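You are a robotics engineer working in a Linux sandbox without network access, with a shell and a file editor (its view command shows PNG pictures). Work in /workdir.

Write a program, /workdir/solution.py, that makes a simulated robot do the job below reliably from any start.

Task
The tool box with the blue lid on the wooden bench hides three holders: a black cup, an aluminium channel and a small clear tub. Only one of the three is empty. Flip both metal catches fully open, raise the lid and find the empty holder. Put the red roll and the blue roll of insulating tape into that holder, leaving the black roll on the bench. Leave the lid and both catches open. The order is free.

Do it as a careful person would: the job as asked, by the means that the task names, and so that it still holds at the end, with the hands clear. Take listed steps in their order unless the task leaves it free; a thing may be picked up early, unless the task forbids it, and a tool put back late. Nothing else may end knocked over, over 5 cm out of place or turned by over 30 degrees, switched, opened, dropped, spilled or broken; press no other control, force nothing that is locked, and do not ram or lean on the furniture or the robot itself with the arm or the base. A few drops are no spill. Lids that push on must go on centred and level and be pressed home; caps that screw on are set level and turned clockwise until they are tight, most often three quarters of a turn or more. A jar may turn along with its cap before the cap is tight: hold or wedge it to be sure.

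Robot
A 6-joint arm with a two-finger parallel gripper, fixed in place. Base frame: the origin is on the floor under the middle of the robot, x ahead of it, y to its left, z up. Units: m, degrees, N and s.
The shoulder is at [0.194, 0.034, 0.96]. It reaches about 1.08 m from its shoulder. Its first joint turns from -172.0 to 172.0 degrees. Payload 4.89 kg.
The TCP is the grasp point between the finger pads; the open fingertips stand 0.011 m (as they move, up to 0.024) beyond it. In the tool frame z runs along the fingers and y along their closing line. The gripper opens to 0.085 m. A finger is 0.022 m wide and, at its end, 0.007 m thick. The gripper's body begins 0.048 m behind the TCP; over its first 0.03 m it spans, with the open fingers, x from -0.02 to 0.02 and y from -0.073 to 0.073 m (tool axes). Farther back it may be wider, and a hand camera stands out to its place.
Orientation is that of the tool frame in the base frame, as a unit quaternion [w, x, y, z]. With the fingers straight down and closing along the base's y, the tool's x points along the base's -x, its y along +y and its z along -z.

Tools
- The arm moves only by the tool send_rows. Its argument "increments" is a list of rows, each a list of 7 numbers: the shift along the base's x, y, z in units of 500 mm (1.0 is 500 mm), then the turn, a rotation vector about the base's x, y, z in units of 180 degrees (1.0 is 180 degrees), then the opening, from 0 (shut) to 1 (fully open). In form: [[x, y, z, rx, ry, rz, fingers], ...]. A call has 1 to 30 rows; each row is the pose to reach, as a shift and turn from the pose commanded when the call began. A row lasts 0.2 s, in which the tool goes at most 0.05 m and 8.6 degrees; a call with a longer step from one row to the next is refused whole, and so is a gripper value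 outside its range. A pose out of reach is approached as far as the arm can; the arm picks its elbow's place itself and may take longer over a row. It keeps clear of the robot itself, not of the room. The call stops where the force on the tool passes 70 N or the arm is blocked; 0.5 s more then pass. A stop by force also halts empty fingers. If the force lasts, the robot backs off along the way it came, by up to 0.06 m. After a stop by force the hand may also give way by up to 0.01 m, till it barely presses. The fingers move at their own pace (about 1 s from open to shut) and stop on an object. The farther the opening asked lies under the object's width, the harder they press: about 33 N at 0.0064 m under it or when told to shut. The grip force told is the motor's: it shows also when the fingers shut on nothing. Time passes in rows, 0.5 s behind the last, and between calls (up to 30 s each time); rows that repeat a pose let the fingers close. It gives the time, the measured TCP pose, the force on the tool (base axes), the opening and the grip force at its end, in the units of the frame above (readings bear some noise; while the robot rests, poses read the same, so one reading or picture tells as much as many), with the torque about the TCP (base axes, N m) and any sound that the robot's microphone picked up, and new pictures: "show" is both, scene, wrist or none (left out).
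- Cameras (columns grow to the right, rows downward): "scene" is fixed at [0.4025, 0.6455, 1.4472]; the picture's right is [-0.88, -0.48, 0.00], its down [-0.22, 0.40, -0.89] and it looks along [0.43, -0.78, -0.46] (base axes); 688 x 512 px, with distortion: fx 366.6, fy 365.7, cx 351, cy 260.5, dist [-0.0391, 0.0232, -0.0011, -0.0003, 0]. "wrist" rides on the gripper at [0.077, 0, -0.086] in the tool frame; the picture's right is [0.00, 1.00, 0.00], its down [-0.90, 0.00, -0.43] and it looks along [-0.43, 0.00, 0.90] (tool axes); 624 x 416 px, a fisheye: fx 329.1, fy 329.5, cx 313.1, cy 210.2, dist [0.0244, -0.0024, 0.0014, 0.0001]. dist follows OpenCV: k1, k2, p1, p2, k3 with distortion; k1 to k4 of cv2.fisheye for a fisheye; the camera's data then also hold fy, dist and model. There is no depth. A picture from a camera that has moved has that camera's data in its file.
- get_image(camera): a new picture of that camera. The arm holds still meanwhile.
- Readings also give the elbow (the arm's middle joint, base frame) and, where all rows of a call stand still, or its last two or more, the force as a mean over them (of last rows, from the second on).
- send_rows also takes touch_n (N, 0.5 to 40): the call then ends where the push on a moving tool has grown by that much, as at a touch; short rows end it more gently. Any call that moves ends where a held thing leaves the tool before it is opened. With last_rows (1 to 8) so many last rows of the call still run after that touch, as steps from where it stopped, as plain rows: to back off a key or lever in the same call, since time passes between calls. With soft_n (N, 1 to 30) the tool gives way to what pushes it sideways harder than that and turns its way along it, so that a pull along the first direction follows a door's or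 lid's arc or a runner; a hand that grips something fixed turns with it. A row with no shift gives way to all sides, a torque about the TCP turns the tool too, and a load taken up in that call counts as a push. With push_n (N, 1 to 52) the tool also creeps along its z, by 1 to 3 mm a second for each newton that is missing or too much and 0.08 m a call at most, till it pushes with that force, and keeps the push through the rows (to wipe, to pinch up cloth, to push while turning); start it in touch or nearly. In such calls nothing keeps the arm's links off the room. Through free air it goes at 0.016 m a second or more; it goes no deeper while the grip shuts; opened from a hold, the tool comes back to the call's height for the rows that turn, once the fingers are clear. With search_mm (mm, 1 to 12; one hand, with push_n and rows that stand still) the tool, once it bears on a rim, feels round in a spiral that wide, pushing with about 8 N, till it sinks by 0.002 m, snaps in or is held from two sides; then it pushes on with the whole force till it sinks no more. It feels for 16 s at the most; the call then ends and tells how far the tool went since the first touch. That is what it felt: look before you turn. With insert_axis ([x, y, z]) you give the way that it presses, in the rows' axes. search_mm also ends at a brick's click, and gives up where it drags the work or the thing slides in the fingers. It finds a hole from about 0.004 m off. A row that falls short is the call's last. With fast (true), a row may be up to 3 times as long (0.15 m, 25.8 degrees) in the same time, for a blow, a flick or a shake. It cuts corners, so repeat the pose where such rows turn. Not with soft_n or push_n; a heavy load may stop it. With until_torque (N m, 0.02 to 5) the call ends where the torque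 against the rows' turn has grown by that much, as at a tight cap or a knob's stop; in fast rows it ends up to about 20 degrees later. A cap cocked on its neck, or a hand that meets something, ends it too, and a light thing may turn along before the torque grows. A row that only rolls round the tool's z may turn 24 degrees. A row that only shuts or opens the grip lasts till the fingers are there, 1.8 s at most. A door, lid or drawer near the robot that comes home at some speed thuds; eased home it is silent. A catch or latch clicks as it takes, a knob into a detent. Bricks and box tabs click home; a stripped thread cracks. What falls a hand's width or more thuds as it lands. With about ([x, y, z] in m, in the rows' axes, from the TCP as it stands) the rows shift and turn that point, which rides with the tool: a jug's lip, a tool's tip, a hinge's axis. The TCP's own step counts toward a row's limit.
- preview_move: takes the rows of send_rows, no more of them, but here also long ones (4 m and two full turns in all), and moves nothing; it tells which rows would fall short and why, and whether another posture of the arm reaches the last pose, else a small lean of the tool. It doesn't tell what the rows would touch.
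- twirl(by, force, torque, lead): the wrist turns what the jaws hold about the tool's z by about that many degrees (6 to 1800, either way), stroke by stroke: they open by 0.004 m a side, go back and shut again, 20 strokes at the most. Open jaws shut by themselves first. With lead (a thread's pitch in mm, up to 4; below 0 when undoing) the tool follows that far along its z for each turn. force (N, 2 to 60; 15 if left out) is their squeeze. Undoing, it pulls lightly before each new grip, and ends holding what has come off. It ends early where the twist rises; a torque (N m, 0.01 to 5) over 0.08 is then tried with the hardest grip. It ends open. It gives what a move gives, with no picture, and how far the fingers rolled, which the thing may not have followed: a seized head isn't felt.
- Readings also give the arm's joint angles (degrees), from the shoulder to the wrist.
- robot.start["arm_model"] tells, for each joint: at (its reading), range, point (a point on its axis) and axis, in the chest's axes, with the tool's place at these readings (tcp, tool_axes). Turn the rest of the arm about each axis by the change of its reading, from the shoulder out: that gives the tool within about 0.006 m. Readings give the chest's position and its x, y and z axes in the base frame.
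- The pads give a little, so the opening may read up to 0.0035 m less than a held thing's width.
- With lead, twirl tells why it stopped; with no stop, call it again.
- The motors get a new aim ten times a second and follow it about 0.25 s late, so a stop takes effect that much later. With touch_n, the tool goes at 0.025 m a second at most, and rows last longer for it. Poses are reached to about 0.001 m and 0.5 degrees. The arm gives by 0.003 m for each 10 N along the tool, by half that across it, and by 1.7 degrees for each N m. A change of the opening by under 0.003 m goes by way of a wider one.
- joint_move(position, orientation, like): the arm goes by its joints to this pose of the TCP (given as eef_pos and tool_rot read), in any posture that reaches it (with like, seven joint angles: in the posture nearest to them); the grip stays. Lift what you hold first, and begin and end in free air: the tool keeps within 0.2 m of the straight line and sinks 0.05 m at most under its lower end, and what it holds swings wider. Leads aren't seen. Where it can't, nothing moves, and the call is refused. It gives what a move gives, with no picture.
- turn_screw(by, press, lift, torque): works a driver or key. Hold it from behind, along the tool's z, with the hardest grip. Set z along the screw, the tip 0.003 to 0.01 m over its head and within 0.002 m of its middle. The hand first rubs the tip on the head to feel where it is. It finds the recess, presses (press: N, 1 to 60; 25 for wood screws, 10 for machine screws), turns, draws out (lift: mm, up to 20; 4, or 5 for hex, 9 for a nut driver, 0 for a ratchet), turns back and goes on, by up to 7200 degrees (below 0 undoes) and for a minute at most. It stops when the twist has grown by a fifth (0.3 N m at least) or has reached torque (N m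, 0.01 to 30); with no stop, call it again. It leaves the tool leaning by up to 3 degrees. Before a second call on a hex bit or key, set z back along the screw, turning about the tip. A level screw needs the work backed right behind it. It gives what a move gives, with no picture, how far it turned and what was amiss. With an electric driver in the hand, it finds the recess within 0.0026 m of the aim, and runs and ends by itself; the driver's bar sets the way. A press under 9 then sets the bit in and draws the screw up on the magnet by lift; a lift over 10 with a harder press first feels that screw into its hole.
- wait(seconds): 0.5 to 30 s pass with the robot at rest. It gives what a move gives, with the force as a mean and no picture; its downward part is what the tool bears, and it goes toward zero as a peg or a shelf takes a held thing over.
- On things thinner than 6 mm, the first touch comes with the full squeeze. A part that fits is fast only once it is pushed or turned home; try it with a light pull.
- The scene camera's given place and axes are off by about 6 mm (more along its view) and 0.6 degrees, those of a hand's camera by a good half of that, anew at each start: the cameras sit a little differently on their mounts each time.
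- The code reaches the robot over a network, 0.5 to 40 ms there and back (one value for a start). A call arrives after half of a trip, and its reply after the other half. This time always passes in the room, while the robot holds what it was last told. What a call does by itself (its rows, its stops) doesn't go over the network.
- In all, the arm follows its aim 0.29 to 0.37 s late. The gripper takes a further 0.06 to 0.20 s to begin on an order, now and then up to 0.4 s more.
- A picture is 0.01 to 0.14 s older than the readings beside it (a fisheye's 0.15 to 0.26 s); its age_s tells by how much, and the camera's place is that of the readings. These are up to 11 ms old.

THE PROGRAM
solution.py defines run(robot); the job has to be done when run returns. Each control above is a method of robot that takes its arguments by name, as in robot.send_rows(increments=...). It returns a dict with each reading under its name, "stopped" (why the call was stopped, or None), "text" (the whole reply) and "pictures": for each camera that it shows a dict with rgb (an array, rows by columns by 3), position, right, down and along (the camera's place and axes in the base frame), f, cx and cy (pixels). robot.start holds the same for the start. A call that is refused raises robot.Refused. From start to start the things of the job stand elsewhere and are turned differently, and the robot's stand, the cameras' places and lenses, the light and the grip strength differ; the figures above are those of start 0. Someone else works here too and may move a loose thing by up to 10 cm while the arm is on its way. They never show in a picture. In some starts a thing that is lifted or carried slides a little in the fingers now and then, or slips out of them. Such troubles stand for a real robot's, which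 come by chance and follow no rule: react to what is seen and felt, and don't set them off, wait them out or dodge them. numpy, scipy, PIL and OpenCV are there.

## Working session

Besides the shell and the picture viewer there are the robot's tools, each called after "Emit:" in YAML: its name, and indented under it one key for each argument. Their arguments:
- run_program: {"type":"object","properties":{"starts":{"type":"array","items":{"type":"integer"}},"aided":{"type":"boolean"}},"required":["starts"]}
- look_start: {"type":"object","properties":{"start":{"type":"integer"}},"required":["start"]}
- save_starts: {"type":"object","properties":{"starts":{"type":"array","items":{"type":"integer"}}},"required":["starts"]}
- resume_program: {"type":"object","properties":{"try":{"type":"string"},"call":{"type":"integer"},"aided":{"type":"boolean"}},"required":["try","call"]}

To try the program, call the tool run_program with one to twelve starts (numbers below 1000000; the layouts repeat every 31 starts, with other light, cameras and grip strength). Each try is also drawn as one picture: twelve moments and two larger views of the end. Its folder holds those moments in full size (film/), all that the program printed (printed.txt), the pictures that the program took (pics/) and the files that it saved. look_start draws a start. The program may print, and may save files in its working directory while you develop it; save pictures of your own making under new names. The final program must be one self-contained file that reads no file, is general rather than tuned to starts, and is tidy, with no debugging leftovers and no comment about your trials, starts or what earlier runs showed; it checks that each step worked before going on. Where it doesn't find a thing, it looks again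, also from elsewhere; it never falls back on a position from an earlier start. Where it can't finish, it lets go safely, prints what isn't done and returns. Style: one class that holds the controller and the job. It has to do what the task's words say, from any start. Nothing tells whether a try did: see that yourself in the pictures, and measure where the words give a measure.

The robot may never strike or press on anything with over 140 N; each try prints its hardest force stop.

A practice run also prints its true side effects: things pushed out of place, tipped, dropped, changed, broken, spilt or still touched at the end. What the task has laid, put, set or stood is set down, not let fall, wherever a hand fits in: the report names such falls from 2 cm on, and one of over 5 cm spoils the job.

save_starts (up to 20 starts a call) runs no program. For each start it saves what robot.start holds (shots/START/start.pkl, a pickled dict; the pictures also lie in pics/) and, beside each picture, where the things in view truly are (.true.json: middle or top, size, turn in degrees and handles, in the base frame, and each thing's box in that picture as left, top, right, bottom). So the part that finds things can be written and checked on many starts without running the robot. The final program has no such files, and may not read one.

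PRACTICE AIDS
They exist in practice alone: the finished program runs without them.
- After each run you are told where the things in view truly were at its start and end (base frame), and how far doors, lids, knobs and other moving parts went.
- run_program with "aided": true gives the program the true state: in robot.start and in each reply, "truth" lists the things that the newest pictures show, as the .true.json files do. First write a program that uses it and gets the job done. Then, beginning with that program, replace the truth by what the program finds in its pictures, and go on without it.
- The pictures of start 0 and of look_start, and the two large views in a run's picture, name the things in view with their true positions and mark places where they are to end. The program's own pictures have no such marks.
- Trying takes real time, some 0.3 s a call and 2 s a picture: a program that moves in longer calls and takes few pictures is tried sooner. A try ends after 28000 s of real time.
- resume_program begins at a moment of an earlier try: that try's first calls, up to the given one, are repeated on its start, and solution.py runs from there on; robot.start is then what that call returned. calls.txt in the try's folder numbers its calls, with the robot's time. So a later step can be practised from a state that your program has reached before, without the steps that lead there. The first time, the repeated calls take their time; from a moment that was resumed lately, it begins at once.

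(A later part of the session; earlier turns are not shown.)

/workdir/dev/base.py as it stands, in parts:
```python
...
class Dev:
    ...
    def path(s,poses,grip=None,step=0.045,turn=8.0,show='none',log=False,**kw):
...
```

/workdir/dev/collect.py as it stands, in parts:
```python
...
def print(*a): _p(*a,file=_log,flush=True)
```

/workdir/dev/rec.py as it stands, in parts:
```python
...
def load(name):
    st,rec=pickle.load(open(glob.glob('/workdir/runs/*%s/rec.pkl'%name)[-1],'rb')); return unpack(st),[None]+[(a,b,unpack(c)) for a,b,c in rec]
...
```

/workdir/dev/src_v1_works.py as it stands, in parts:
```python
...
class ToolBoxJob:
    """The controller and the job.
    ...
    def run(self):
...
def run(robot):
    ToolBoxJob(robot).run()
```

```bash
cd /workdir && sed -n 330,700p src.py
```

```text
                pairs.append((one, rays1[first], two, rays2[second]))

        def meet(mount):
            """For each match: by how many pixels its rays miss, at what height and parallax."""
            found = [np.empty((3, 0))]
            for one, rays1, two, rays2 in pairs:
                (p, axes1), (q, axes2) = self.camera(one, mount), self.camera(two, mount)
                a, b = rays1 @ axes1, rays2 @ axes2
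                normal1, normal2, across = np.cross(q - p, a), np.cross(q - p, b), np.cross(a, b)
                miss = one["f"] * (normal1 * b).sum(1) / np.sqrt((normal1 ** 2 + normal2 ** 2).sum(1) + 1e-12)
                parallax = np.linalg.norm(across, axis=1) + 1e-9
                found.append([miss, p[2] + a[:, 2] * (normal2 * across).sum(1) / parallax ** 2, parallax])
            return np.concatenate(found, axis=1)

        mount = np.zeros(6)
        likely = abs(meet(mount)[0]) < 10
        if likely.sum() < 100:
            raise RuntimeError("the pictures share too few features")
        for spread in (3, 0.5):
            mount = least_squares(lambda m: np.r_[meet(m)[0][likely], 100 * m], mount,
                                  loss="cauchy", f_scale=spread, x_scale=0.01).x
        miss, heights, parallax = meet(mount)
        heights = heights[(abs(miss) < 1) & (parallax > 0.15)]
        commonest = heights[(abs(heights[:, None] - heights) < 0.002).sum(1).argmax()]
        self.mount = mount
        self.bench = self.seen_bench = np.median(heights[abs(heights - commonest) < 0.004])

    # ---------------------------------------------------------------- seeing things

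    @staticmethod
    def tint(view, colour):
        """How blue or red each pixel is, whatever its brightness."""
        r, g, b = cv2.GaussianBlur(view["rgb"].astype(np.float32), (0, 0), 0.8).transpose(2, 0, 1)
        if colour == "blue":
            return np.minimum((b - r) / (b + r + 20), 1.6 * (b - g) / (b + g + 20))
        return (r - g - 0.8 * np.maximum(g - b, 0) - np.maximum(b - g, 0)) / (r + g + 20)

    @staticmethod
    def brightness(view):
        return np.log(view["rgb"].astype(np.float32) + 15).mean(2)

    @staticmethod
    def outline(shape):
        """Points round a rectangle with rounded corners, and their outward normals."""
        a, b, radius = shape[0] - shape[2], shape[1] - shape[2], shape[2]
        half = [((u, b), np.pi / 2) for u in np.arange(-a, a, 0.006)]
        half += [((a, v), 0) for v in np.arange(-b, b, 0.006)]
        half += [((a, side * b), side * turn) for side in (-1, 1) for turn in np.radians([20, 45, 70])]
        normals = np.array([(np.cos(turn), np.sin(turn)) for _, turn in half])
        points = np.array([core for core, _ in half]) + radius * normals
        return np.r_[points, -points], np.r_[normals, -normals]

    def fit_outline(self, view, image, shape, guess, span):
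        """The frame near guess at which the image falls most across an outline, and a score."""
        points, normals = self.outline(shape)
        size = int(1000 * (shape[1] + span + 0.06))
        grid = np.arange(-size, size) / 1000
        pixels = self.project(view, self.point((*guess[:2], 0), *np.meshgrid(grid, grid), shape[3]))
        top = cv2.remap(np.dstack([image * view["free"], view["free"]]), pixels, None, cv2.INTER_LINEAR)
        steps = np.array(list(itertools.product(np.linspace(-1, 1, 21), repeat=3))) * (1, 1, 3)
        best = np.array([0, 0, guess[2]])
        while span > 0.001:
            width = max(0.0025, span / 10)
            frames, smooth, sides = best + steps * span, cv2.GaussianBlur(top, (0, 0), 500 * width), []
            for edge in (points - width * normals, points + width * normals):
                cells = 1000 * self.point(frames.T[..., None], *edge.T, 0)[..., :2] + size
                sides.append(cv2.remap(smooth, cells.astype(np.float32), None, cv2.INTER_LINEAR))
            values, free = np.moveaxis(sides, -1, 0)
            inner, outer = values / np.maximum(free, 0.5)
            seen = free.min(0) > 0.5
            scores = (np.tanh(inner - outer) * seen).sum(1) / np.maximum(seen.sum(1), 0.4 * len(points))
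            best, span = frames[scores.argmax()], span / 4
        return best + (*guess[:2], 0), scores.max()

    def spot_box(self, view):
        """A rough frame for the box from the largest blue patch within reach, or None."""
        _, labels, stats, _ = cv2.connectedComponentsWithStats((self.tint(view, "blue") > 0.14).astype(np.uint8))
        for label in 1 + np.argsort(-stats[1:, cv2.CC_STAT_AREA])[:6]:
            patch = self.on_level(view, np.argwhere(labels == label)[:, ::-1], self.LID[3])
            middle, (width, length), turn = cv2.minAreaRect(patch[:, :2].astype(np.float32))
            ahead = self.heading(np.radians(turn + 90 * (width > length)))
            away = np.array([*middle, self.shoulder[2]]) - self.shoulder
            if 0.25 < max(width, length) < 0.6 and np.linalg.norm(away) < 1.1:
                ahead *= np.sign(ahead @ away)
                return np.array([*(middle - self.MIDDLE * ahead[:2]), np.arctan2(ahead[1], ahead[0])])
        return None

    def fit_box(self, view):
        """Find the box's frame from the outline of its shut lid, or of its dark body when open."""
        guess = [*self.point(self.box, self.MIDDLE, 0, 0)[:2], self.box[2]]
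        if self.lid_open:
            middle, score = self.fit_outline(view, -self.brightness(view) / 0.5, self.BODY, guess, 0.12)
        else:
            middle, score = self.fit_outline(view, self.tint(view, "blue") / 0.3, self.LID, guess, 0.12)
        if score < 0.35:
            raise RuntimeError("the tool box is not in sight")
        self.box = np.array([*self.point(middle, -self.MIDDLE, 0, 0)[:2], middle[2]])

    def fit_tub(self, view, guess, span):
        """The tub's frame from the outline of its pale rim, and a score."""
        return self.fit_outline(view, self.brightness(view) / 0.5, self.TUB, guess, span)

    def ring(self, view, colour, level):
        """The centre of a roll that lies flat at a level over the bench, from its hole; or None."""
        tint = self.tint(view, colour)
        for threshold in (0.1, 0.06, 0.18):
            contours, nesting = cv2.findContours((tint > threshold).astype(np.uint8), cv2.RETR_CCOMP,
                                                 cv2.CHAIN_APPROX_NONE)
            for index, contour in enumerate(contours):
                if nesting[0, index, 3] >= 0 and len(contour) > 25:
                    edge = self.on_level(view, contour, level + self.ROLL_HEIGHT)[:, :2]
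                    centre = np.linalg.lstsq(np.c_[2 * edge, np.ones(len(edge))], (edge ** 2).sum(1), rcond=None)[0][:2]
                    radii = np.linalg.norm(edge - centre, axis=1)
                    if abs(radii.mean() - self.CORE_RADIUS) < 0.003 and radii.std() < 0.0013:
                        return np.array([*centre, self.bench + level + self.ROLL_HEIGHT / 2])
        return None

    def flat_roll(self, views, colour, level):
        """The centre and axis of a roll that lies flat at a level, if the views agree on it; else None."""
        found = [centre for centre in (self.ring(view, colour, level) for view in views) if centre is not None]
        if len(found) < 2:
            return None
        centre = np.median(found, axis=0)
        misses = np.sort(np.linalg.norm(found - centre, axis=1))
        return (centre, UP) if misses[-1 - len(found) // 4] < 0.002 else None

    def tumbled_roll(self, views, colour, near):
        """The centre and axis of a roll in any pose, from the shapes of its colour; or None."""
        steps = np.arange(-0.25, 0.25, 0.006)
        grid = self.point((*near[:2], 0), *np.meshgrid(steps, steps, np.arange(0.004, 0.11, 0.006))).reshape(len(steps), -1, 3)
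        marks = []
        for view in views:
            _, labels, stats, _ = cv2.connectedComponentsWithStats((self.tint(view, colour) > 0.11).astype(np.uint8))
            small = stats[labels, cv2.CC_STAT_AREA] < 6000
            marks.append(view["free"] * np.where(labels == 0, -1, small).astype(np.float32))
        votes = sum(cv2.remap(mark, self.project(view, grid), None, cv2.INTER_NEAREST) for view, mark in zip(views, marks))
        labels, _ = ndimage.label(ndimage.binary_dilation(votes.reshape(len(steps), len(steps), -1) >= 3))
        sizes = np.bincount(labels.ravel())[1:]
        fits = [self.fit_roll(views, marks, grid.reshape(-1, 3)[labels.ravel() == label].mean(0))
                for label in 1 + np.argsort(-sizes)[:4] if sizes[label - 1] > 60]
        score, centre, axis = max(fits, key=lambda fit: fit[0], default=(0, None, None))
        return (centre, axis) if score > 0.6 else None

    def fit_roll(self, views, marks, guess):
        """Fit a roll's shape to pixels marked 1 (its colour) or -1 (not); give a score and its pose."""
        eyes, rays, values = [], [], []
        for view, mark in zip(views, marks):
            place, axes = self.camera(view)
            pixels = 2 * np.argwhere(mark[::2, ::2])
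            directions = self.rays(view, pixels[:, ::-1]) @ axes
            close = np.linalg.norm(np.cross(guess - place, directions), axis=1) < 0.05
            eyes += [place - guess] * close.sum()
            rays.append(directions[close])
            values.append(mark[tuple(pixels[close].T)])
        eyes, rays, values = np.array(eyes), np.concatenate(rays), np.concatenate(values)
        eyes = (eyes - rays * (eyes * rays).sum(1, keepdims=True)).astype(np.float32)
        rays, weights = rays.astype(np.float32), np.where(values > 0, 1, -0.5) / max((values > 0).sum(), 1)

        def scores(poses):
            centres, axes = poses[:, :3].astype(np.float32), self.unit(poses[:, 3:]).astype(np.float32)
            slope, over = axes @ rays.T + 1e-6, axes @ eyes.T - (axes * centres).sum(1, keepdims=True)
            a, b = 1.0001 - slope ** 2, -centres @ rays.T - over * slope
            c = (eyes ** 2).sum(1) - 2 * centres @ eyes.T + (centres ** 2).sum(1, keepdims=True) - over ** 2
            enter, leave = (-over / slope + side * self.ROLL_HEIGHT / 2 / abs(slope) for side in (-1, 1))
            nearest = np.clip(-b / a, enter, leave)
            hit = (a * nearest + 2 * b) * nearest + c < self.ROLL_RADIUS ** 2
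            return (hit & ((a * enter + 2 * b) * enter + c > self.CORE_RADIUS ** 2)) @ weights

        noise = np.random.default_rng(0)
        poses = noise.normal(size=(1200, 6)) * np.repeat([0.008, 1], 3)
        for spread in 0.85 ** np.arange(18):
            poses[:, 3:] = self.unit(poses[:, 3:]) * np.where(poses[:, 5:] < 0, -1, 1)
            best = poses[np.argsort(-scores(poses))[:20]]
            poses = np.r_[best, np.repeat(best, 10, axis=0) + spread * noise.normal(size=(200, 6)) * np.repeat([0.005, 0.2], 3)]
        return scores(best[:1])[0], guess + best[0, :3], best[0, 3:]

    def locate_roll(self, views, colour, near):
        """The centre and axis of a roll: flat on the bench, flat in the tub or in any pose; or None."""
        roll = self.flat_roll(views, colour, 0)
        if roll and not self.over_box(roll[0], 0):
            return roll
        roll = self.flat_roll(views, colour, self.TUB_FLOOR)
        if roll and self.tub is not None and self.over_tub(roll[0], -0.025):
            return roll
        return self.tumbled_roll(views, colour, near)

    def relief(self, views, centre, half, heights):
        """Points at which edges in all views agree: the edges of things that stand there."""
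        count = round(half / 0.008)
        coarse = (np.arange(count + 2) - 0.5) * 0.016 - half
        images = [np.dstack([self.brightness(view), view["free"]]) for view in views]
        scores = []
        for height in heights:
            plane = self.point((*centre[:2], 0), *np.meshgrid(coarse, coarse), height)
            total = squares = seen = 0
            for view, image in zip(views, images):
                pixels = cv2.resize(self.project(view, plane), None, fx=8, fy=8)[8:-8, 8:-8]
                grey, free = cv2.split(cv2.remap(image, pixels, None, cv2.INTER_LINEAR))
                free = cv2.erode((free > 0.99).astype(np.float32), np.ones((7, 7)))
                edges = free * np.tanh(10 * (cv2.GaussianBlur(grey, (0, 0), 0.7) - cv2.GaussianBlur(grey, (0, 0), 1.8)))
                total, squares, seen = total + edges, squares + edges ** 2, seen + free
            shared = cv2.GaussianBlur((total ** 2 - squares) / np.maximum(seen * (seen - 1), 1), (0, 0), 2)
            power = cv2.GaussianBlur(squares / np.maximum(seen, 1), (0, 0), 2)
            scores.append(shared / (power + 0.01) * (seen >= 4))
        scores = np.array(scores)[:, 1::2, 1::2]
        rows, columns = np.nonzero(scores.max(0) > 0.55)
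        return self.point((*centre[:2], 0), 0.004 * columns + 0.003 - half, 0.004 * rows + 0.003 - half,
                          heights[scores.argmax(0)[rows, columns]])

    def map_clutter(self, views, centre):
        """Renew what is known to stand round a place, apart from the box, the tub and the rolls."""
        points = self.relief(views, centre, 0.28, np.arange(0, 0.2, 0.004))
        heights, keep = points[:, 2] - self.bench, ~self.over_box(points, 0.02)
        if self.tub is not None:
            keep |= self.over_box(points, -0.025) & ~self.over_tub(points, 0.01) & (heights < 0.08)
        elsewhere = np.linalg.norm((self.clutter - centre)[:, :2], axis=1) > 0.18
        points = np.r_[self.clutter[elsewhere], points[keep & (heights > 0.01)]]
        for middle, axis in self.rolls.values():
            offsets = (points - middle) @ self.roll_axes(axis)
            points = points[(np.hypot(*offsets[:, :2].T) > self.ROLL_RADIUS + 0.014) | (abs(offsets[:, 2]) > 0.024)]
        self.clutter = points

    def find_roll(self, colour):
        """Look round the place where a roll was last seen, then all round the box."""
        targets = [self.point(self.box, u, v * self.roll_side, 0)
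                   for u, v in ((0, 0.35), (-0.07, 0), (-0.08, 0.55), (0, -0.35))]
        if colour in self.last_seen:
            targets.insert(0, self.last_seen[colour])
        for target in targets:
            for _ in range(2):
                views = self.look_around(target)
                roll = self.locate_roll(views, colour, target)
                if not roll:
                    break
                distance, target = np.linalg.norm((roll[0] - target)[:2]), roll[0]
                if distance < 0.12:
                    self.rolls[colour], self.last_seen[colour] = roll, target
                    if not self.over_box(target, 0.1):
                        self.roll_side = np.sign(self.local(self.box, target)[1])
                    self.map_clutter(views, target)
                    return
        raise RuntimeError(f"the {colour} roll is not in sight")

    # ---------------------------------------------------------------- the box

    def look_at_box(self):
        self.set_fingers(self.FULL_GAP)
        return self.look(self.point(self.box, self.MIDDLE - 0.02, 0, 0.45), np.radians(22), np.radians(165))

    def find_box(self):
        """Find the box, and calibrate the wrist camera on pictures of it and of the bench beside it."""
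        self.box = self.spot_box(self.robot.get_image(camera="scene")["pictures"]["scene"])
        for yaw in np.radians([0, 35, 70, -35, -70]):
            if self.box is None:
                eye = self.shoulder + 0.55 * self.heading(yaw) + 0.35 * UP
                self.box = self.spot_box(self.look(eye, np.radians(45), np.radians(165)))
        if self.box is None:
            raise RuntimeError("the tool box is not in sight")
        views = [self.look(self.point(self.box, u, v, 0.43), np.radians(lean), np.radians(spin))
                 for u, v, lean, spin in ((-0.25, 0, -5, 0), (-0.16, 0.08, 10, 80))]
        views.append(self.look_at_box())
        self.fit_box(views[-1])
        beside = self.look_around(self.point(self.box, -0.03, 0.34 * self.roll_side, 0))
        self.calibrate(views + beside)
        self.fit_box(views[-1])
        for colour in self.COLOURS:
            roll = self.flat_roll(beside, colour, 0)
            if roll:
                self.last_seen[colour] = roll[0]

    def catch_arc(self, degrees, along, out):
        """The u and h of a point on a catch's lever, turned outward by an angle."""
        sin, cos = np.sin(np.radians(degrees)), np.cos(np.radians(degrees))
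        return self.CATCH_PIVOT + np.array([-along * sin - out * cos, along * cos - out * sin])

    def open_catch(self, side):
        """Press the catch's tab outward, then press the lever down to its end stop."""
        def at(u, h):
            return self.point(self.box, u, side * self.CATCH_V, h + self.FINGERTIP)

        self.fit_box(self.look_at_box())
        self.set_fingers(0)
        self.travel((at(self.TAB_U, 0.19), self.orientation(self.box[2] + np.pi, 0)))
        if self.feel(at(self.TAB_U, self.TAB_SHUT - 0.012)):
            error = self.pos[2] - at(0, self.TAB_SHUT)[2]
            if error > 0.01:
                raise RuntimeError("the fingers met something above the catch")
            if not self.bench_felt:
                self.bench, self.bench_felt = self.bench + error, True
            self.trace([self.catch_arc(turn, 0.047, 0.006) - self.catch_arc(0, 0.047, 0.006) - (0, 0.002 * (1 - turn / 70))
                        for turn in (0, 4, 8, 12, 16, 20, 25, 30, 35, 40, 45, 50)])
        u, _, h = self.local(self.box, self.pos - self.FINGERTIP * UP)
        self.move(at(u - 0.005, h + 0.006), at(u - 0.005, self.TAB_SHUT), at(-0.22, self.TAB_SHUT), step=0.01)
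        touched = self.feel(*(at(*(self.catch_arc(turn, 0.049, -0.004) - (0.002, 0)))
                              for turn in (50, 60, 70, 80, 90, 100, 112)), force=5)
        error = self.pos[2] - at(0, self.TAB_OPEN)[2]
        self.move(at(-0.235, 0.17))
        if not touched or abs(error) > 0.003:
            raise RuntimeError("the catch did not reach its end stop")

    def raise_lid(self):
        """Hook a fingertip under the lid's lip and swing the lid over its top point."""
        def at(u, h):
            return self.point(self.box, u, 0, h) - rot @ (-0.011, 0, self.FINGERTIP)

        def lip(degrees):
            return Rotation.from_euler("z", -degrees, degrees=True).apply((*self.LIP, 0))[:2]

        view = self.look_at_box()
        self.lid_open = self.shows_open(view)
        if self.lid_open:
            return
        self.fit_box(view)
        self.set_fingers(0)
        rot = self.orientation(self.box[2] + np.pi, np.radians(-65))
        self.travel((self.point(self.box, -0.25, 0, 0.2), rot))
        self.move(at(-0.22, 0.15))
        if self.feel(at(-0.2, 0.087)) or not self.feel(at(-0.17, 0.087), force=2, step=0.002):
            raise RuntimeError("the box's front is not where it was seen")
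        self.trace([(-0.001, 0)] + [lip(turn) - lip(0) + (-0.001, 0.008) for turn in (0, 1, 2, *range(4, 62, 3))])
        self.trace([lip(turn) - lip(61) for turn in range(62, 86)])
        self.lid_open = True
        self.move(self.pos - 0.1 * self.heading(self.box[2]) + 0.05 * UP)
        if not self.shows_open(self.look_at_box()):
            raise RuntimeError("the lid did not stay open")

    def shows_open(self, view):
        """Whether the lid's blue lies behind the hinge and not over the box."""
        blue = (self.tint(view, "blue") > 0.14).astype(np.float32)
        u, v = np.meshgrid(np.linspace(-0.05, 0.05, 12), np.linspace(-0.15, 0.15, 30))
        over, behind = (cv2.remap(blue, self.project(view, self.point(self.box, u + shift, v, 0.1)), None,
                                  cv2.INTER_LINEAR).mean() for shift in (-0.11, 0.07))
        return over < 0.25 and behind > 0.5

    def look_inside(self):
        """Find the open box and the tub in it anew."""
        view = self.look_at_box()
        if not self.shows_open(view):
            raise RuntimeError("the lid is not open")
        self.fit_box(view)
        middle = self.point(self.box, self.MIDDLE, 0, 0)[:2]
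        tub, score = max((self.fit_tub(view, [*middle, self.box[2] + turn], 0.1) for turn in (0, -0.5, 0.5)),
                         key=lambda fit: fit[1])
        if score < 0.5:
            raise RuntimeError("the tub is not in sight")
        self.tub = tub

    def look_around_tub(self):
        self.look_inside()
        return self.look_around(self.point(self.tub, 0.02, 0, 0))

    def find_empty_holder(self):
        """Only one holder is empty, so it is the tub if nothing stands out from the tub's floor."""
        views = self.look_around_tub()
        edges = self.relief(views, self.tub, 0.096, np.arange(self.TUB_FLOOR, 0.08, 0.003))
        if self.over_tub(edges, -0.028).sum() > 15:
            raise RuntimeError("the tub is not empty, and the hand cannot set a roll into the cup or the channel")

    # ---------------------------------------------------------------- the rolls

    def holds(self, *grips):
        """Ways to hold a roll: the hand's axes in the roll's frame, and the roll's centre and axis in the hand's."""
        found = []
        for grip in grips:
            if grip is self.FACE_GRIP:
                for side in (-1, 1):
                    axes = self.orientation(0, 0) @ Rotation.from_euler("x", side * np.pi / 2).as_matrix()
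                    found.append(dict(grip, axes=axes, axis=axes[2], centre=np.array([0, 0, 0.035])))
                continue
            for offset, tilt in itertools.product(grip["offsets"], np.radians(grip["tilts"])):
                axes = self.orientation(0, tilt)
```

```bash
cd /workdir && sed -n 700,1200p src.py
```

```text
                axes = self.orientation(0, tilt)
                over_centre = 0.004 + 0.011 * np.sin(tilt) + 0.008 * np.cos(tilt) - self.ROLL_HEIGHT / 2
                centre = (0, offset, grip["tip"] - 0.008) - over_centre * axes[2]
                found.append(dict(grip, axes=axes, axis=axes[2], centre=centre))
        return found

    def plan(self, roll, holds, cloud, room):
        """The best pose in which to hold a roll with at least some room round the hand, or None."""
        options = []
        for hold, turn in itertools.product(holds, self.box[2] + np.radians(np.arange(0, 360, 15))):
            rot = self.roll_axes(roll[1]) @ Rotation.from_euler("z", turn).as_matrix() @ hold["axes"]
            pos = roll[0] - rot @ hold["centre"]
            way = [pos, pos + 0.035 * UP, pos - 0.05 * rot[:, 2], pos - 0.1 * rot[:, 2]]
            spin = self.spin(pos, rot)
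            if (rot[2, 2] < -0.65 and abs(spin) < self.SPIN_LIMIT and all(self.reaches(p, rot) for p in way)
                    and pos[2] + 0.019 * rot[2, 2] > self.bench + 0.003):
                free = min(self.clearance(p, rot, cloud, hold["opening"]) for p in way)
                merit = (min(free, 0.018) + hold.get("room_after", 0) - 0.01 * rot[2, 2]
                         - 0.002 * abs(spin - hold.get("spin_after", spin)))
                if free > room:
                    options.append(dict(hold, pos=pos, rot=rot, room=free, merit=merit))
        return max(options, key=lambda option: option["merit"], default=None)

    def pick(self, colour, plan):
        """Take a last look at a roll from close by and grip it."""
        pos, rot = plan["pos"], plan["rot"]
        self.travel((pos - 0.1 * rot[:, 2], rot))
        self.set_fingers(plan["opening"])
        centre, axis = self.rolls.pop(colour)
        flat = axis[2] == 1
        seen = self.ring(self.photo(), colour, centre[2] - self.bench - self.ROLL_HEIGHT / 2) if flat else None
        if seen is not None:
            self.last_seen[colour] = seen
            if np.linalg.norm(seen - centre) > 0.008:
                raise RuntimeError(f"the {colour} roll is no longer where it was seen")
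            pos = pos + seen - centre
            self.move(pos - 0.04 * rot[:, 2])
        if self.feel(pos, force=3 if flat else 6) and np.linalg.norm(self.pos - pos) > 0.005:
            raise RuntimeError("the fingers met something on their way down")
        self.set_fingers(0)
        if abs(self.gap - plan["gap"]) > 0.005:
            raise RuntimeError("the fingers did not close on the roll")
        self.held = dict(plan, pos=self.pos, colour=colour)

    def set_down(self, pos):
        """Lower the held roll until it rests at about pos, let go of it and withdraw."""
        if not self.feel(pos - 0.012 * UP) or self.pos[2] - pos[2] > 0.018:
            raise RuntimeError("the roll did not come to rest where it should")
        self.release()

    def release(self):
        self.last_seen[self.held["colour"]] = self.pos + self.rot @ self.held["centre"]
        self.held = None
        self.set_fingers(min(self.gap + (0.016 if self.gap > 0.04 else 0.006), self.FULL_GAP))
        self.move(self.pos - 0.04 * self.rot[:, 2], step=0.01)
        self.move(self.within_reach(self.pos - 0.07 * self.rot[:, 2], self.rot))

    def shift_roll(self, colour):
        """Lay a roll flat on a free part of the bench from which it can be taken by its wall."""
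        area = self.point(self.box, -0.06, 0.37 * self.roll_side, 0)
        self.map_clutter(self.look_around(area), area)
        plan = self.plan(self.rolls[colour], self.holds(self.OUTER_GRIP, self.WALL_GRIP, self.FACE_GRIP),
                         self.obstacles(self.lid_open, colour), -0.008)
        if not plan:
            raise RuntimeError(f"the hand has no room at the {colour} roll")
        # A roll held across its faces is set down leaning far over, so that it tips flat.
        lean = np.radians(45 if abs(plan["axis"][1]) > 0.5 else 0)
        height = self.ROLL_RADIUS * np.sin(lean) + self.ROLL_HEIGHT / 2 * np.cos(lean)
        cloud = self.obstacles(True, colour)
        spots = self.point(self.box, *np.meshgrid(np.arange(-0.14, 0.05, 0.045), self.roll_side * np.arange(0.28, 0.47, 0.045)), 0)
        spots = sorted(spots.reshape(-1, 3), key=lambda spot: 0.05 * np.linalg.norm(spot - plan["pos"])
                       - np.linalg.norm((cloud - spot)[:, :2], axis=1).min(initial=0.09))
        hold = dict(plan, spin_after=self.spin(plan["pos"], plan["rot"]))
        for spot in spots:
            axis = UP * np.cos(lean) + self.heading(self.box[2]) * np.sin(lean)
            down = self.plan((spot + height * UP, axis), [hold], cloud, 0.015)
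            if down and self.plan((spot + self.ROLL_HEIGHT / 2 * UP, UP), self.holds(self.WALL_GRIP), cloud, 0.015):
                self.pick(colour, plan)
                self.travel((self.pos + 0.035 * UP, self.rot), (down["pos"] + 0.035 * UP, down["rot"]))
                self.set_down(down["pos"])
                self.find_roll(colour)
                return
        raise RuntimeError(f"there is no free place for the {colour} roll")

    def make_handy(self, colour):
        """See to it that a roll can be taken by its wall while the lid is open."""
        if colour not in self.rolls:
            self.find_roll(colour)
        if not self.plan(self.rolls[colour], self.holds(self.WALL_GRIP), self.obstacles(True, colour), 0.004):
            self.shift_roll(colour)

    def seat(self, hold, end):
        """The pose that puts a roll, held by its wall, at one end of the tub."""
        centre = self.point(self.tub, 0, end * self.TUB_SEAT, self.TUB_FLOOR + self.ROLL_HEIGHT / 2)
        rot = Rotation.from_euler("z", self.tub[2] + np.pi * (hold["centre"][1] * end > 0)).as_matrix() @ hold["axes"]
        pos = centre - rot @ hold["centre"]
        rot = self.spun(pos, rot[:, 2], np.clip(self.spin(pos, rot), -self.SPIN_LIMIT, self.SPIN_LIMIT))
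        return centre - rot @ hold["centre"], rot

    def check_stowed(self, views, colour):
        """Tell whether the views show a roll down in the tub, and note at which end it lies."""
        self.rolls.pop(colour, None)
        self.placed.pop(colour, None)
        roll = self.locate_roll(views, colour, self.tub)
        if roll and self.over_tub(roll[0], -0.015) and roll[0][2] < self.bench + self.TUB[3] - 0.02:
            self.rolls[colour], self.placed[colour] = roll, np.sign(self.local(self.tub, roll[0])[1])
        return colour in self.placed

    def stow(self, colour):
        """Carry a roll to a free end of the tub and set it down there."""
        self.make_handy(colour)
        cloud, holds = self.obstacles(True, colour), []
        for hold, end in itertools.product(self.holds(self.WALL_GRIP), {-1, 1} - set(self.placed.values())):
            seat = self.seat(hold, end)
            room = min(self.clearance(*seat, cloud, hold["gap"]), 0.005)
            holds.append(dict(hold, end=end, spin_after=self.spin(*seat), room_after=room))
        plan = self.plan(self.rolls[colour], holds, cloud, 0.004)
        if not plan:
            raise RuntimeError(f"the hand has no room at the {colour} roll")
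        self.pick(colour, plan)
        pos, rot = self.seat(plan, plan["end"])
        way = [(self.pos + 0.035 * UP, self.rot), (pos + 0.11 * UP, rot)]
        _, v, h = self.local(self.box, way[0][0])
        beside = self.point(self.box, self.MIDDLE - 0.02, np.sign(v) * 0.27, h), rot
        if abs(v) > 0.3 and self.clearance(*beside, cloud, self.gap, self.held) > 0.01:
            way.insert(1, beside)
        self.travel(*way)
        if self.fit_tub(self.photo(), self.tub, 0.005)[1] < 0.35:
            raise RuntimeError("the tub is no longer where it was seen")
        self.move(pos + 0.07 * UP)
        self.set_down(pos)
        if not self.check_stowed(self.look_around_tub(), colour):
            raise RuntimeError(f"the {colour} roll is not lying in the tub")

    # ---------------------------------------------------------------- the job

    def recover(self):
        """Put down a roll that is still held, take the hand away and forget what may have moved."""
        self.rolls = {colour: self.rolls[colour] for colour in self.placed}
        if self.held:
            with contextlib.suppress(RuntimeError, self.robot.Refused):
                self.travel((self.pos + 0.04 * UP, self.rot), (self.held["pos"] + 0.035 * UP, self.held["rot"]))
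        if self.held:
            self.feel(np.r_[self.pos[:2], self.bench])
            self.release()
        else:
            if self.opening == 0 and self.gap > 0.003:
                self.set_fingers(min(self.gap + 0.01, self.FULL_GAP))
            self.move(self.within_reach(self.pos - 0.08 * self.rot[:, 2], self.rot))
        if self.tub is not None:
            self.look_inside()

    def attempt(self, name, step):
        for _ in range(self.ATTEMPTS):
            try:
                step()
                return True
            except (RuntimeError, self.robot.Refused) as trouble:
                print(f"Trying to {name}: {trouble}.")
            try:
                self.recover()
            except (RuntimeError, self.robot.Refused) as trouble:
                print(f"Backing away: {trouble}.")
        return False

    def finish(self):
        """Take a last look, and fetch again a roll that has not stayed in the tub."""
        views = self.look_around_tub()
        for colour in [colour for colour in self.COLOURS if not self.check_stowed(views, colour)]:
            self.stow(colour)

    def run(self):
        steps = [("find the tool box", self.find_box),
                 ("open the right catch", lambda: self.open_catch(-1)),
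                 ("open the left catch", lambda: self.open_catch(1)),
                 ("get the red roll within easy reach", lambda: self.make_handy("red")),
                 ("get the blue roll within easy reach", lambda: self.make_handy("blue")),
                 ("raise the lid", self.raise_lid),
                 ("find the empty holder", self.find_empty_holder),
                 ("put the red roll into the tub", lambda: self.stow("red")),
                 ("put the blue roll into the tub", lambda: self.stow("blue")),
                 ("check the result", self.finish)]
        for done, (name, step) in enumerate(steps):
            if not self.attempt(name, step):
                print("Not done:", "; ".join(name for name, _ in steps[done:]) + ".")
                return
        print("Both rolls lie in the tub; the lid and both catches are open.")


def run(robot):
    ToolBoxJob(robot).run()
```

```bash
cd /workdir && cat mk.sh mkdrop.sh dev/hook.py dev/drop.py dev/after.py && ls; ls runs 2>/dev/null | tail -30
```

```text
#!/bin/bash
cd /workdir; cat src.py dev/hook.py > solution.py; python -c "import ast;ast.parse(open('solution.py').read())"
#!/bin/bash
cd /workdir; (cat src.py dev/hook.py; echo "_RANGE = ($1, $2)"; cat dev/drop.py) > solution.py; python -c "import ast;ast.parse(open('solution.py').read())"


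import pickle as _pk, time as _time, traceback as _tb
_log = open('log.txt', 'w')
def _L(*a): print(*a, file=_log, flush=True)
class _Rec:
    def __init__(s, r): s.r = r; s.start = r.start; s.Refused = r.Refused; s.rec = []; s.n = 0
    def _pack(s, rep):
        rep = dict(rep); rep['pictures'] = {k: dict(v, rgb=cv2.imencode('.png', v['rgb'])[1]) for k, v in (rep.get('pictures') or {}).items()}; return rep
    def send_rows(s, **kw):
        rep = s.r.send_rows(**kw); s.rec.append(('send_rows', kw, s._pack(rep))); s.n += 1; j = s.job
        loc = np.round(j.local(j.box, np.array(rep['eef_pos'])), 4).tolist() if j.box is not None else rep['eef_pos']
        extra = [l[:150] for l in rep['text'].split('\n') if not l.startswith(('clock', 'eef', 'tool_rot', 'contact', 'torque', 'finger', 'joint', 'elbow', 'chest', 'mean force'))]
        _L('   ', s.n, 't%.0f' % rep['clock'], len(kw['increments']), 'rows', 'T%s' % kw['touch_n'] if 'touch_n' in kw else '', loc, 'F', rep['contact_force'], 'gap', rep['finger_gap'], 'q', rep['joint angles'][3], rep['joint angles'][6], extra or '')
        return rep
    def get_image(s, **kw):
        rep = s.r.get_image(**kw); s.rec.append(('get_image', kw, s._pack(rep))); s.n += 1; _L('   ', s.n, 'image'); j = s.job; s.rec[-1][2]['state'] = {k: getattr(j, k) for k in ('mount', 'bench', 'seen_bench', 'box', 'tub', 'lid_open', 'held', 'pos', 'rot', 'gap')}; return rep
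def _fmt(x):
    if isinstance(x, dict): return '{...}' if 'rgb' in x else {k: _fmt(v) for k, v in x.items() if k in ('gap', 'pos', 'room', 'end', 'spin_after', 'room_after', 'axis')}
    if isinstance(x, (list, tuple)): return [_fmt(v) for v in x[:3]]
    if isinstance(x, np.ndarray): return np.round(x, 4).tolist() if x.size < 8 else x.shape
    return round(float(x), 4) if isinstance(x, (float, np.floating)) else x if isinstance(x, (str, int, np.bool_, type(None))) else '.'
def _wrap(name):
    f = getattr(ToolBoxJob, name)
    def g(self, *a, **k):
        if name in _ENTER: _L('>', name, _fmt(a))
        try: r = f(self, *a, **k)
        except Exception as e:
            if name in _ENTER: _L('!', name, repr(e))
            raise
        if name not in _ENTER: _L('  =', name, _fmt(r), (_fmt(self.mount), _fmt(self.bench)) if name == 'calibrate' else len(self.clutter) if name == 'map_clutter' else '')
        return r
    setattr(ToolBoxJob, name, g)
_ENTER = 'find_box open_catch make_handy shift_roll raise_lid find_empty_holder stow finish recover pick set_down find_roll'.split()
for _n in _ENTER + 'spot_box fit_outline calibrate flat_roll tumbled_roll fit_roll map_clutter plan check_stowed shows_open'.split():
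    if hasattr(ToolBoxJob, _n): _wrap(_n)
def run(robot):
    r = _Rec(robot); r.job = ToolBoxJob(r)
    try: r.job.run()
    except Exception: _L(_tb.format_exc()); raise
    finally: _pk.dump((r._pack(robot.start), r.rec), open('rec.pkl', 'wb')); _L('cpu', _time.process_time())

# practice only: let the roll go once, somewhere on its way to the tub
_send0 = _Rec.send_rows
def _truth(rep):
    return [(t['name'][:10], t['centre'], t.get('size')) for t in (rep.get('truth') or []) if 'tape' in t['name']] if isinstance(rep.get('truth'), list) else rep.get('truth')
def _send(s, **kw):
    j = s.job
    if not hasattr(s, 'plan'):
        g = np.random.default_rng(int(s.start['pictures']['scene']['rgb'].sum())); s.plan = [g.choice(['red', 'blue']), g.uniform(*_RANGE)]; _L('DROP PLAN', s.plan)
    rows = np.array(kw['increments'])
    if s.plan and j.held and j.held['colour'] == s.plan[0] and j.tub is not None and 'touch_n' not in kw:
        v = j.local(j.box, j.pos + 0.5 * rows[:, :3])[1]
        if v.max() >= s.plan[1]:
            k = int(np.argmax(v >= s.plan[1])); s.plan = None
            rows = rows[:k + 3]; rows[max(k - 1, 0):, 6] = j.gap / 0.085 + 0.2
            _L('DROP at', k); _send0(s, increments=rows.tolist())
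            return _send0(s, increments=[[0, 0, 0, 0, 0, 0, 0]] * 3)
    return _send0(s, **kw)
_Rec.send_rows = _send
import sys,re,glob; sys.path.insert(0,'/workdir/dev'); from rec import *
ims=[]
for d in sorted(glob.glob('/workdir/runs/%s_*'%sys.argv[1])):
    L=open(d+'/log.txt').read().split('\n'); k=[i for i,l in enumerate(L) if 'DROP at' in l]
    if not k: continue
    n=next(int(l.split()[0]) for l in L[k[0]:] if l.endswith('image')); name=d.split('/')[-1]; st,rec=load(name)
    im=pic(rec,n)['rgb'][60:300,100:560].copy(); cv2.putText(im,name[4:]+':%d'%n,(5,20),0,0.6,(255,255,0),2); ims.append(im)
    print(name,[l for l in L if 'DROP PLAN' in l])
    for l in L[k[0]:]:
        if re.search(r'tumbled_roll|flat_roll \[|> pick|> shift|^! stow',l): print('    ',l.strip()[:150])
sheet(ims,4,390)
dev
last.sh
mk.sh
mkdrop.sh
mont.py
pics
runs
shots
solution.py
src.py
start0
tab.py
v
014_start74
014_start76
014_start77
014_start78
014_start79
015_start80
015_start81
015_start83
015_start85
015_start86
015_start87
015_start88
015_start89
015_start90
015_start91
015_start92
016_start12
016_start14
016_start26
016_start3
016_start4
016_start5
016_start6
016_start9
017_start12
017_start15
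017_start16
017_start22
017_start7
017_start8
```

```bash
cd /workdir && cat dev/rec.py && cat > dev/carry.py <<'EOF'
import sys,glob; sys.path.insert(0,'/workdir/dev'); from rec import *
import numpy as np
for pat in sys.argv[1:]:
  for d in sorted(glob.glob('/workdir/runs/%s_*'%pat)):
    name=d.split('/')[-1]
    try: st,rec=load(name)
    except Exception as e: continue
    pos=np.array(st['eef_pos']); gap=0.085; force=0; out=[]; cur=None; t=0
    for kind,kw,rep in rec:
        if kind!='send_rows': continue
        rows=np.array(kw['increments'])
        held=gap>0.008 and force>10
        if held:
            zs=pos[2]+0.5*rows[:,2]-0.85
            if cur is None: cur=[0,t,0]
            cur[0]=max(cur[0],zs.max()); cur[2]=rep['clock']-cur[1]
        elif cur: out.append('%.2f/%.0fs'%(cur[0],cur[2])); cur=None
        pos=np.array(rep['eef_pos']); gap=rep['finger_gap']; force=rep['finger_force']; t=rep['clock']
    print(name,out)
EOF
python dev/carry.py 012 013 014 015 016 017
```

```text
import sys,pickle,glob; sys.path[:0]=['/workdir','/workdir/dev']
import numpy as np,cv2
from PIL import Image
from scipy.spatial.transform import Rotation
np.set_printoptions(suppress=True,precision=4,linewidth=200)
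def unpack(rep):
    rep=dict(rep); rep['pictures']={k:dict(v,rgb=cv2.imdecode(v['rgb'],1)) for k,v in rep['pictures'].items()}; return rep
def load(name):
    st,rec=pickle.load(open(glob.glob('/workdir/runs/*%s/rec.pkl'%name)[-1],'rb')); return unpack(st),[None]+[(a,b,unpack(c)) for a,b,c in rec]
def pic(rec,n): return list(rec[n][2]['pictures'].values())[0]
def sheet(ims,cols=3,w=520,out='/workdir/v/m.png'):
    ims=[cv2.resize(i,(w,w*2//3),interpolation=cv2.INTER_AREA) for i in ims]; ims+=[ims[0]*0]*(-len(ims)%cols)
    Image.fromarray(np.vstack([np.hstack(ims[i:i+cols]) for i in range(0,len(ims),cols)])).save(out)
if __name__=='__main__':
    ims=[]
    for a in sys.argv[1:]:
        name,ns=a.split(':'); st,rec=load(name)
        for n in ns.split(','):
            im=pic(rec,int(n))['rgb'].copy(); cv2.putText(im,name[-3:]+':'+n,(5,20),0,0.6,(255,255,0),2); ims.append(im)
    sheet(ims)
def job(name):
    import src
    st,rec=load(name)
    class R: start=st
    j=src.ToolBoxJob(R)
    def view(n):
        j.read(next((rec[k][2] for k in range(n,0,-1) if rec[k][0]=="send_rows"),st)); j.__dict__.update(rec[n][2].get('state',{})); R.get_image=staticmethod(lambda camera:rec[n][2]); return j.photo()
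    log=open(glob.glob('/workdir/runs/*%s/log.txt'%name)[-1]).read().split('\n')
    for l in log:
        if '= calibrate' in l: j.mount,j.bench=eval(l.split('None')[1]); j.mount=np.array(j.mount); j.seen_bench=j.bench
    b=[l for l in log if '= fit_box' in l or '= spot_box' in l]; j.box=np.array(eval(b[min(2,len(b)-1)].split('_box')[1]))
    return j,view,recTraceback (most recent call last):
  File "/workdir/dev/carry.py", line 9, in <module>
    for kind,kw,rep in rec:
        ^^^^^^^^^^^
TypeError: cannot unpack non-iterable NoneType object
```

```bash
cd /workdir && sed -i 's/in rec:/in rec[1:]:/' dev/carry.py && python dev/carry.py 012 013 014 015 016 017
```

```text
012_start3 ['0.18/13s', '0.17/13s']
013_start62 ['0.06/6s', '0.18/14s', '0.15/12s']
013_start64 ['0.15/14s', '0.15/33s']
013_start71 ['0.26/13s', '0.15/11s']
013_start72 ['0.12/8s', '0.17/12s', '0.15/12s']
013_start73 ['0.06/6s', '0.17/18s', '0.15/14s']
013_start75 ['0.06/6s', '0.18/12s', '0.15/13s']
013_start82 ['0.06/6s', '0.22/13s', '0.15/11s']
013_start84 ['0.15/15s', '0.40/19s']
014_start63 ['0.15/13s', '0.15/12s']
014_start66 ['0.15/14s', '0.15/11s']
014_start67 ['0.15/13s', '0.15/12s']
014_start68 ['0.18/13s', '0.15/12s']
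014_start69 ['0.15/13s', '0.15/12s']
014_start70 ['0.15/13s', '0.17/13s']
014_start74 ['0.15/13s', '0.15/13s']
014_start76 ['0.15/13s', '0.15/13s']
014_start77 ['0.15/12s', '0.15/13s']
014_start78 ['0.15/12s', '0.15/12s']
014_start79 ['0.15/13s', '0.18/3s', '0.15/12s']
015_start80 ['0.17/12s', '0.15/12s']
015_start81 ['0.15/13s', '0.15/13s']
015_start83 ['0.22/18s', '0.15/12s']
015_start85 ['0.06/6s', '0.15/13s', '0.17/14s']
015_start86 ['0.15/12s', '0.32/13s']
015_start87 ['0.17/14s', '0.15/13s']
015_start88 ['0.15/15s', '0.15/12s']
015_start89 ['0.15/12s', '0.15/11s']
015_start90 ['0.15/12s', '0.15/3s', '0.15/11s']
015_start91 ['0.15/13s', '0.15/12s']
015_start92 ['0.06/6s', '0.17/15s', '0.15/13s']
016_start12 ['0.15/5s']
016_start14 ['0.15/12s', '0.15/5s', '0.15/8s', '0.15/13s']
016_start26 ['0.15/6s', '0.15/8s', '0.15/15s', '0.15/13s']
016_start3 ['0.18/13s', '0.17/5s', '0.17/13s', '0.15/13s']
016_start4 ['0.15/12s', '0.15/4s', '0.15/9s']
016_start5 ['0.15/12s', '0.15/4s', '0.15/10s']
016_start6 ['0.17/4s', '0.33/16s', '0.15/13s']
016_start9 ['0.15/16s', '0.18/3s', '0.15/12s']
017_start12 ['0.15/13s', '0.15/5s', '0.15/8s', '0.17/13s']
017_start15 ['0.15/5s', '0.14/12s', '0.15/13s', '0.15/4s', '0.15/12s']
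017_start16 ['0.15/13s', '0.15/4s']
017_start22 ['0.15/15s', '0.39/10s', '0.17/10s', '0.15/16s', '0.15/12s']
017_start7 ['0.15/13s', '0.17/5s', '0.15/8s', '0.15/12s']
017_start8 ['0.15/13s', '0.15/4s', '0.12/9s', '0.15/12s']
```

```bash
cd /workdir && cat > dev/replay.py <<'EOF'
import sys,importlib.util; sys.path.insert(0,'/workdir/dev'); from rec import *
class Stop(Exception): pass
class Fake:
    class Refused(Exception): pass
    def __init__(s,name,upto): s.start,s.rec=load(name); s.n=0; s.upto=upto
    def nx(s,kind):
        s.n+=1
        if s.n>s.upto or s.n>=len(s.rec): raise Stop
        assert s.rec[s.n][0]==kind,(s.n,kind); return s.rec[s.n][2]
    def send_rows(s,**k): return s.nx('send_rows')
    def get_image(s,**k): return s.nx('get_image')
def mod(path):
    sp=importlib.util.spec_from_file_location('m',path); m=importlib.util.module_from_spec(sp); sp.loader.exec_module(m); return m
def states(name,path,upto=10**6):
    """States of the job at each travel() with a held roll."""
    m=mod(path); r=Fake(name,upto); j=m.ToolBoxJob(r); out=[]; f=j.travel
    def travel(*g):
        if j.held: out.append((r.n,{k:(dict(v) if isinstance(v,dict) else v) for k,v in j.__dict__.items() if k not in('robot','travel')},g))
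        return f(*g)
    j.travel=travel
    try: j.run()
    except Stop: pass
    except AssertionError as e: print('diverged',e)
    return out
if __name__=='__main__':
    import pickle
    for name in sys.argv[2:]:
        o=states(name,sys.argv[1]); pickle.dump(o,open('/workdir/dev/st_%s.pkl'%name,'wb')); print(name,[x[0] for x in o])
EOF
(python dev/replay.py dev/src_v1_works.py 013_start84 015_start86 013_start71 > /tmp/a.txt 2>&1 &  python dev/replay.py dev/src_v1_works.py 013_start82 015_start83 014_start68 > /tmp/b.txt 2>&1; wait); cat /tmp/a.txt /tmp/b.txt
```

```text
Both rolls lie in the tub; the lid and both catches are open.
013_start84 [95, 113]
Both rolls lie in the tub; the lid and both catches are open.
015_start86 [95, 112]
Trying to put the red roll into the tub: the fingers did not close on the roll.
Both rolls lie in the tub; the lid and both catches are open.
013_start71 [118, 137]
Both rolls lie in the tub; the lid and both catches are open.
013_start82 [67, 126, 143]
Both rolls lie in the tub; the lid and both catches are open.
015_start83 [96, 115]
Both rolls lie in the tub; the lid and both catches are open.
014_start68 [94, 110]
```

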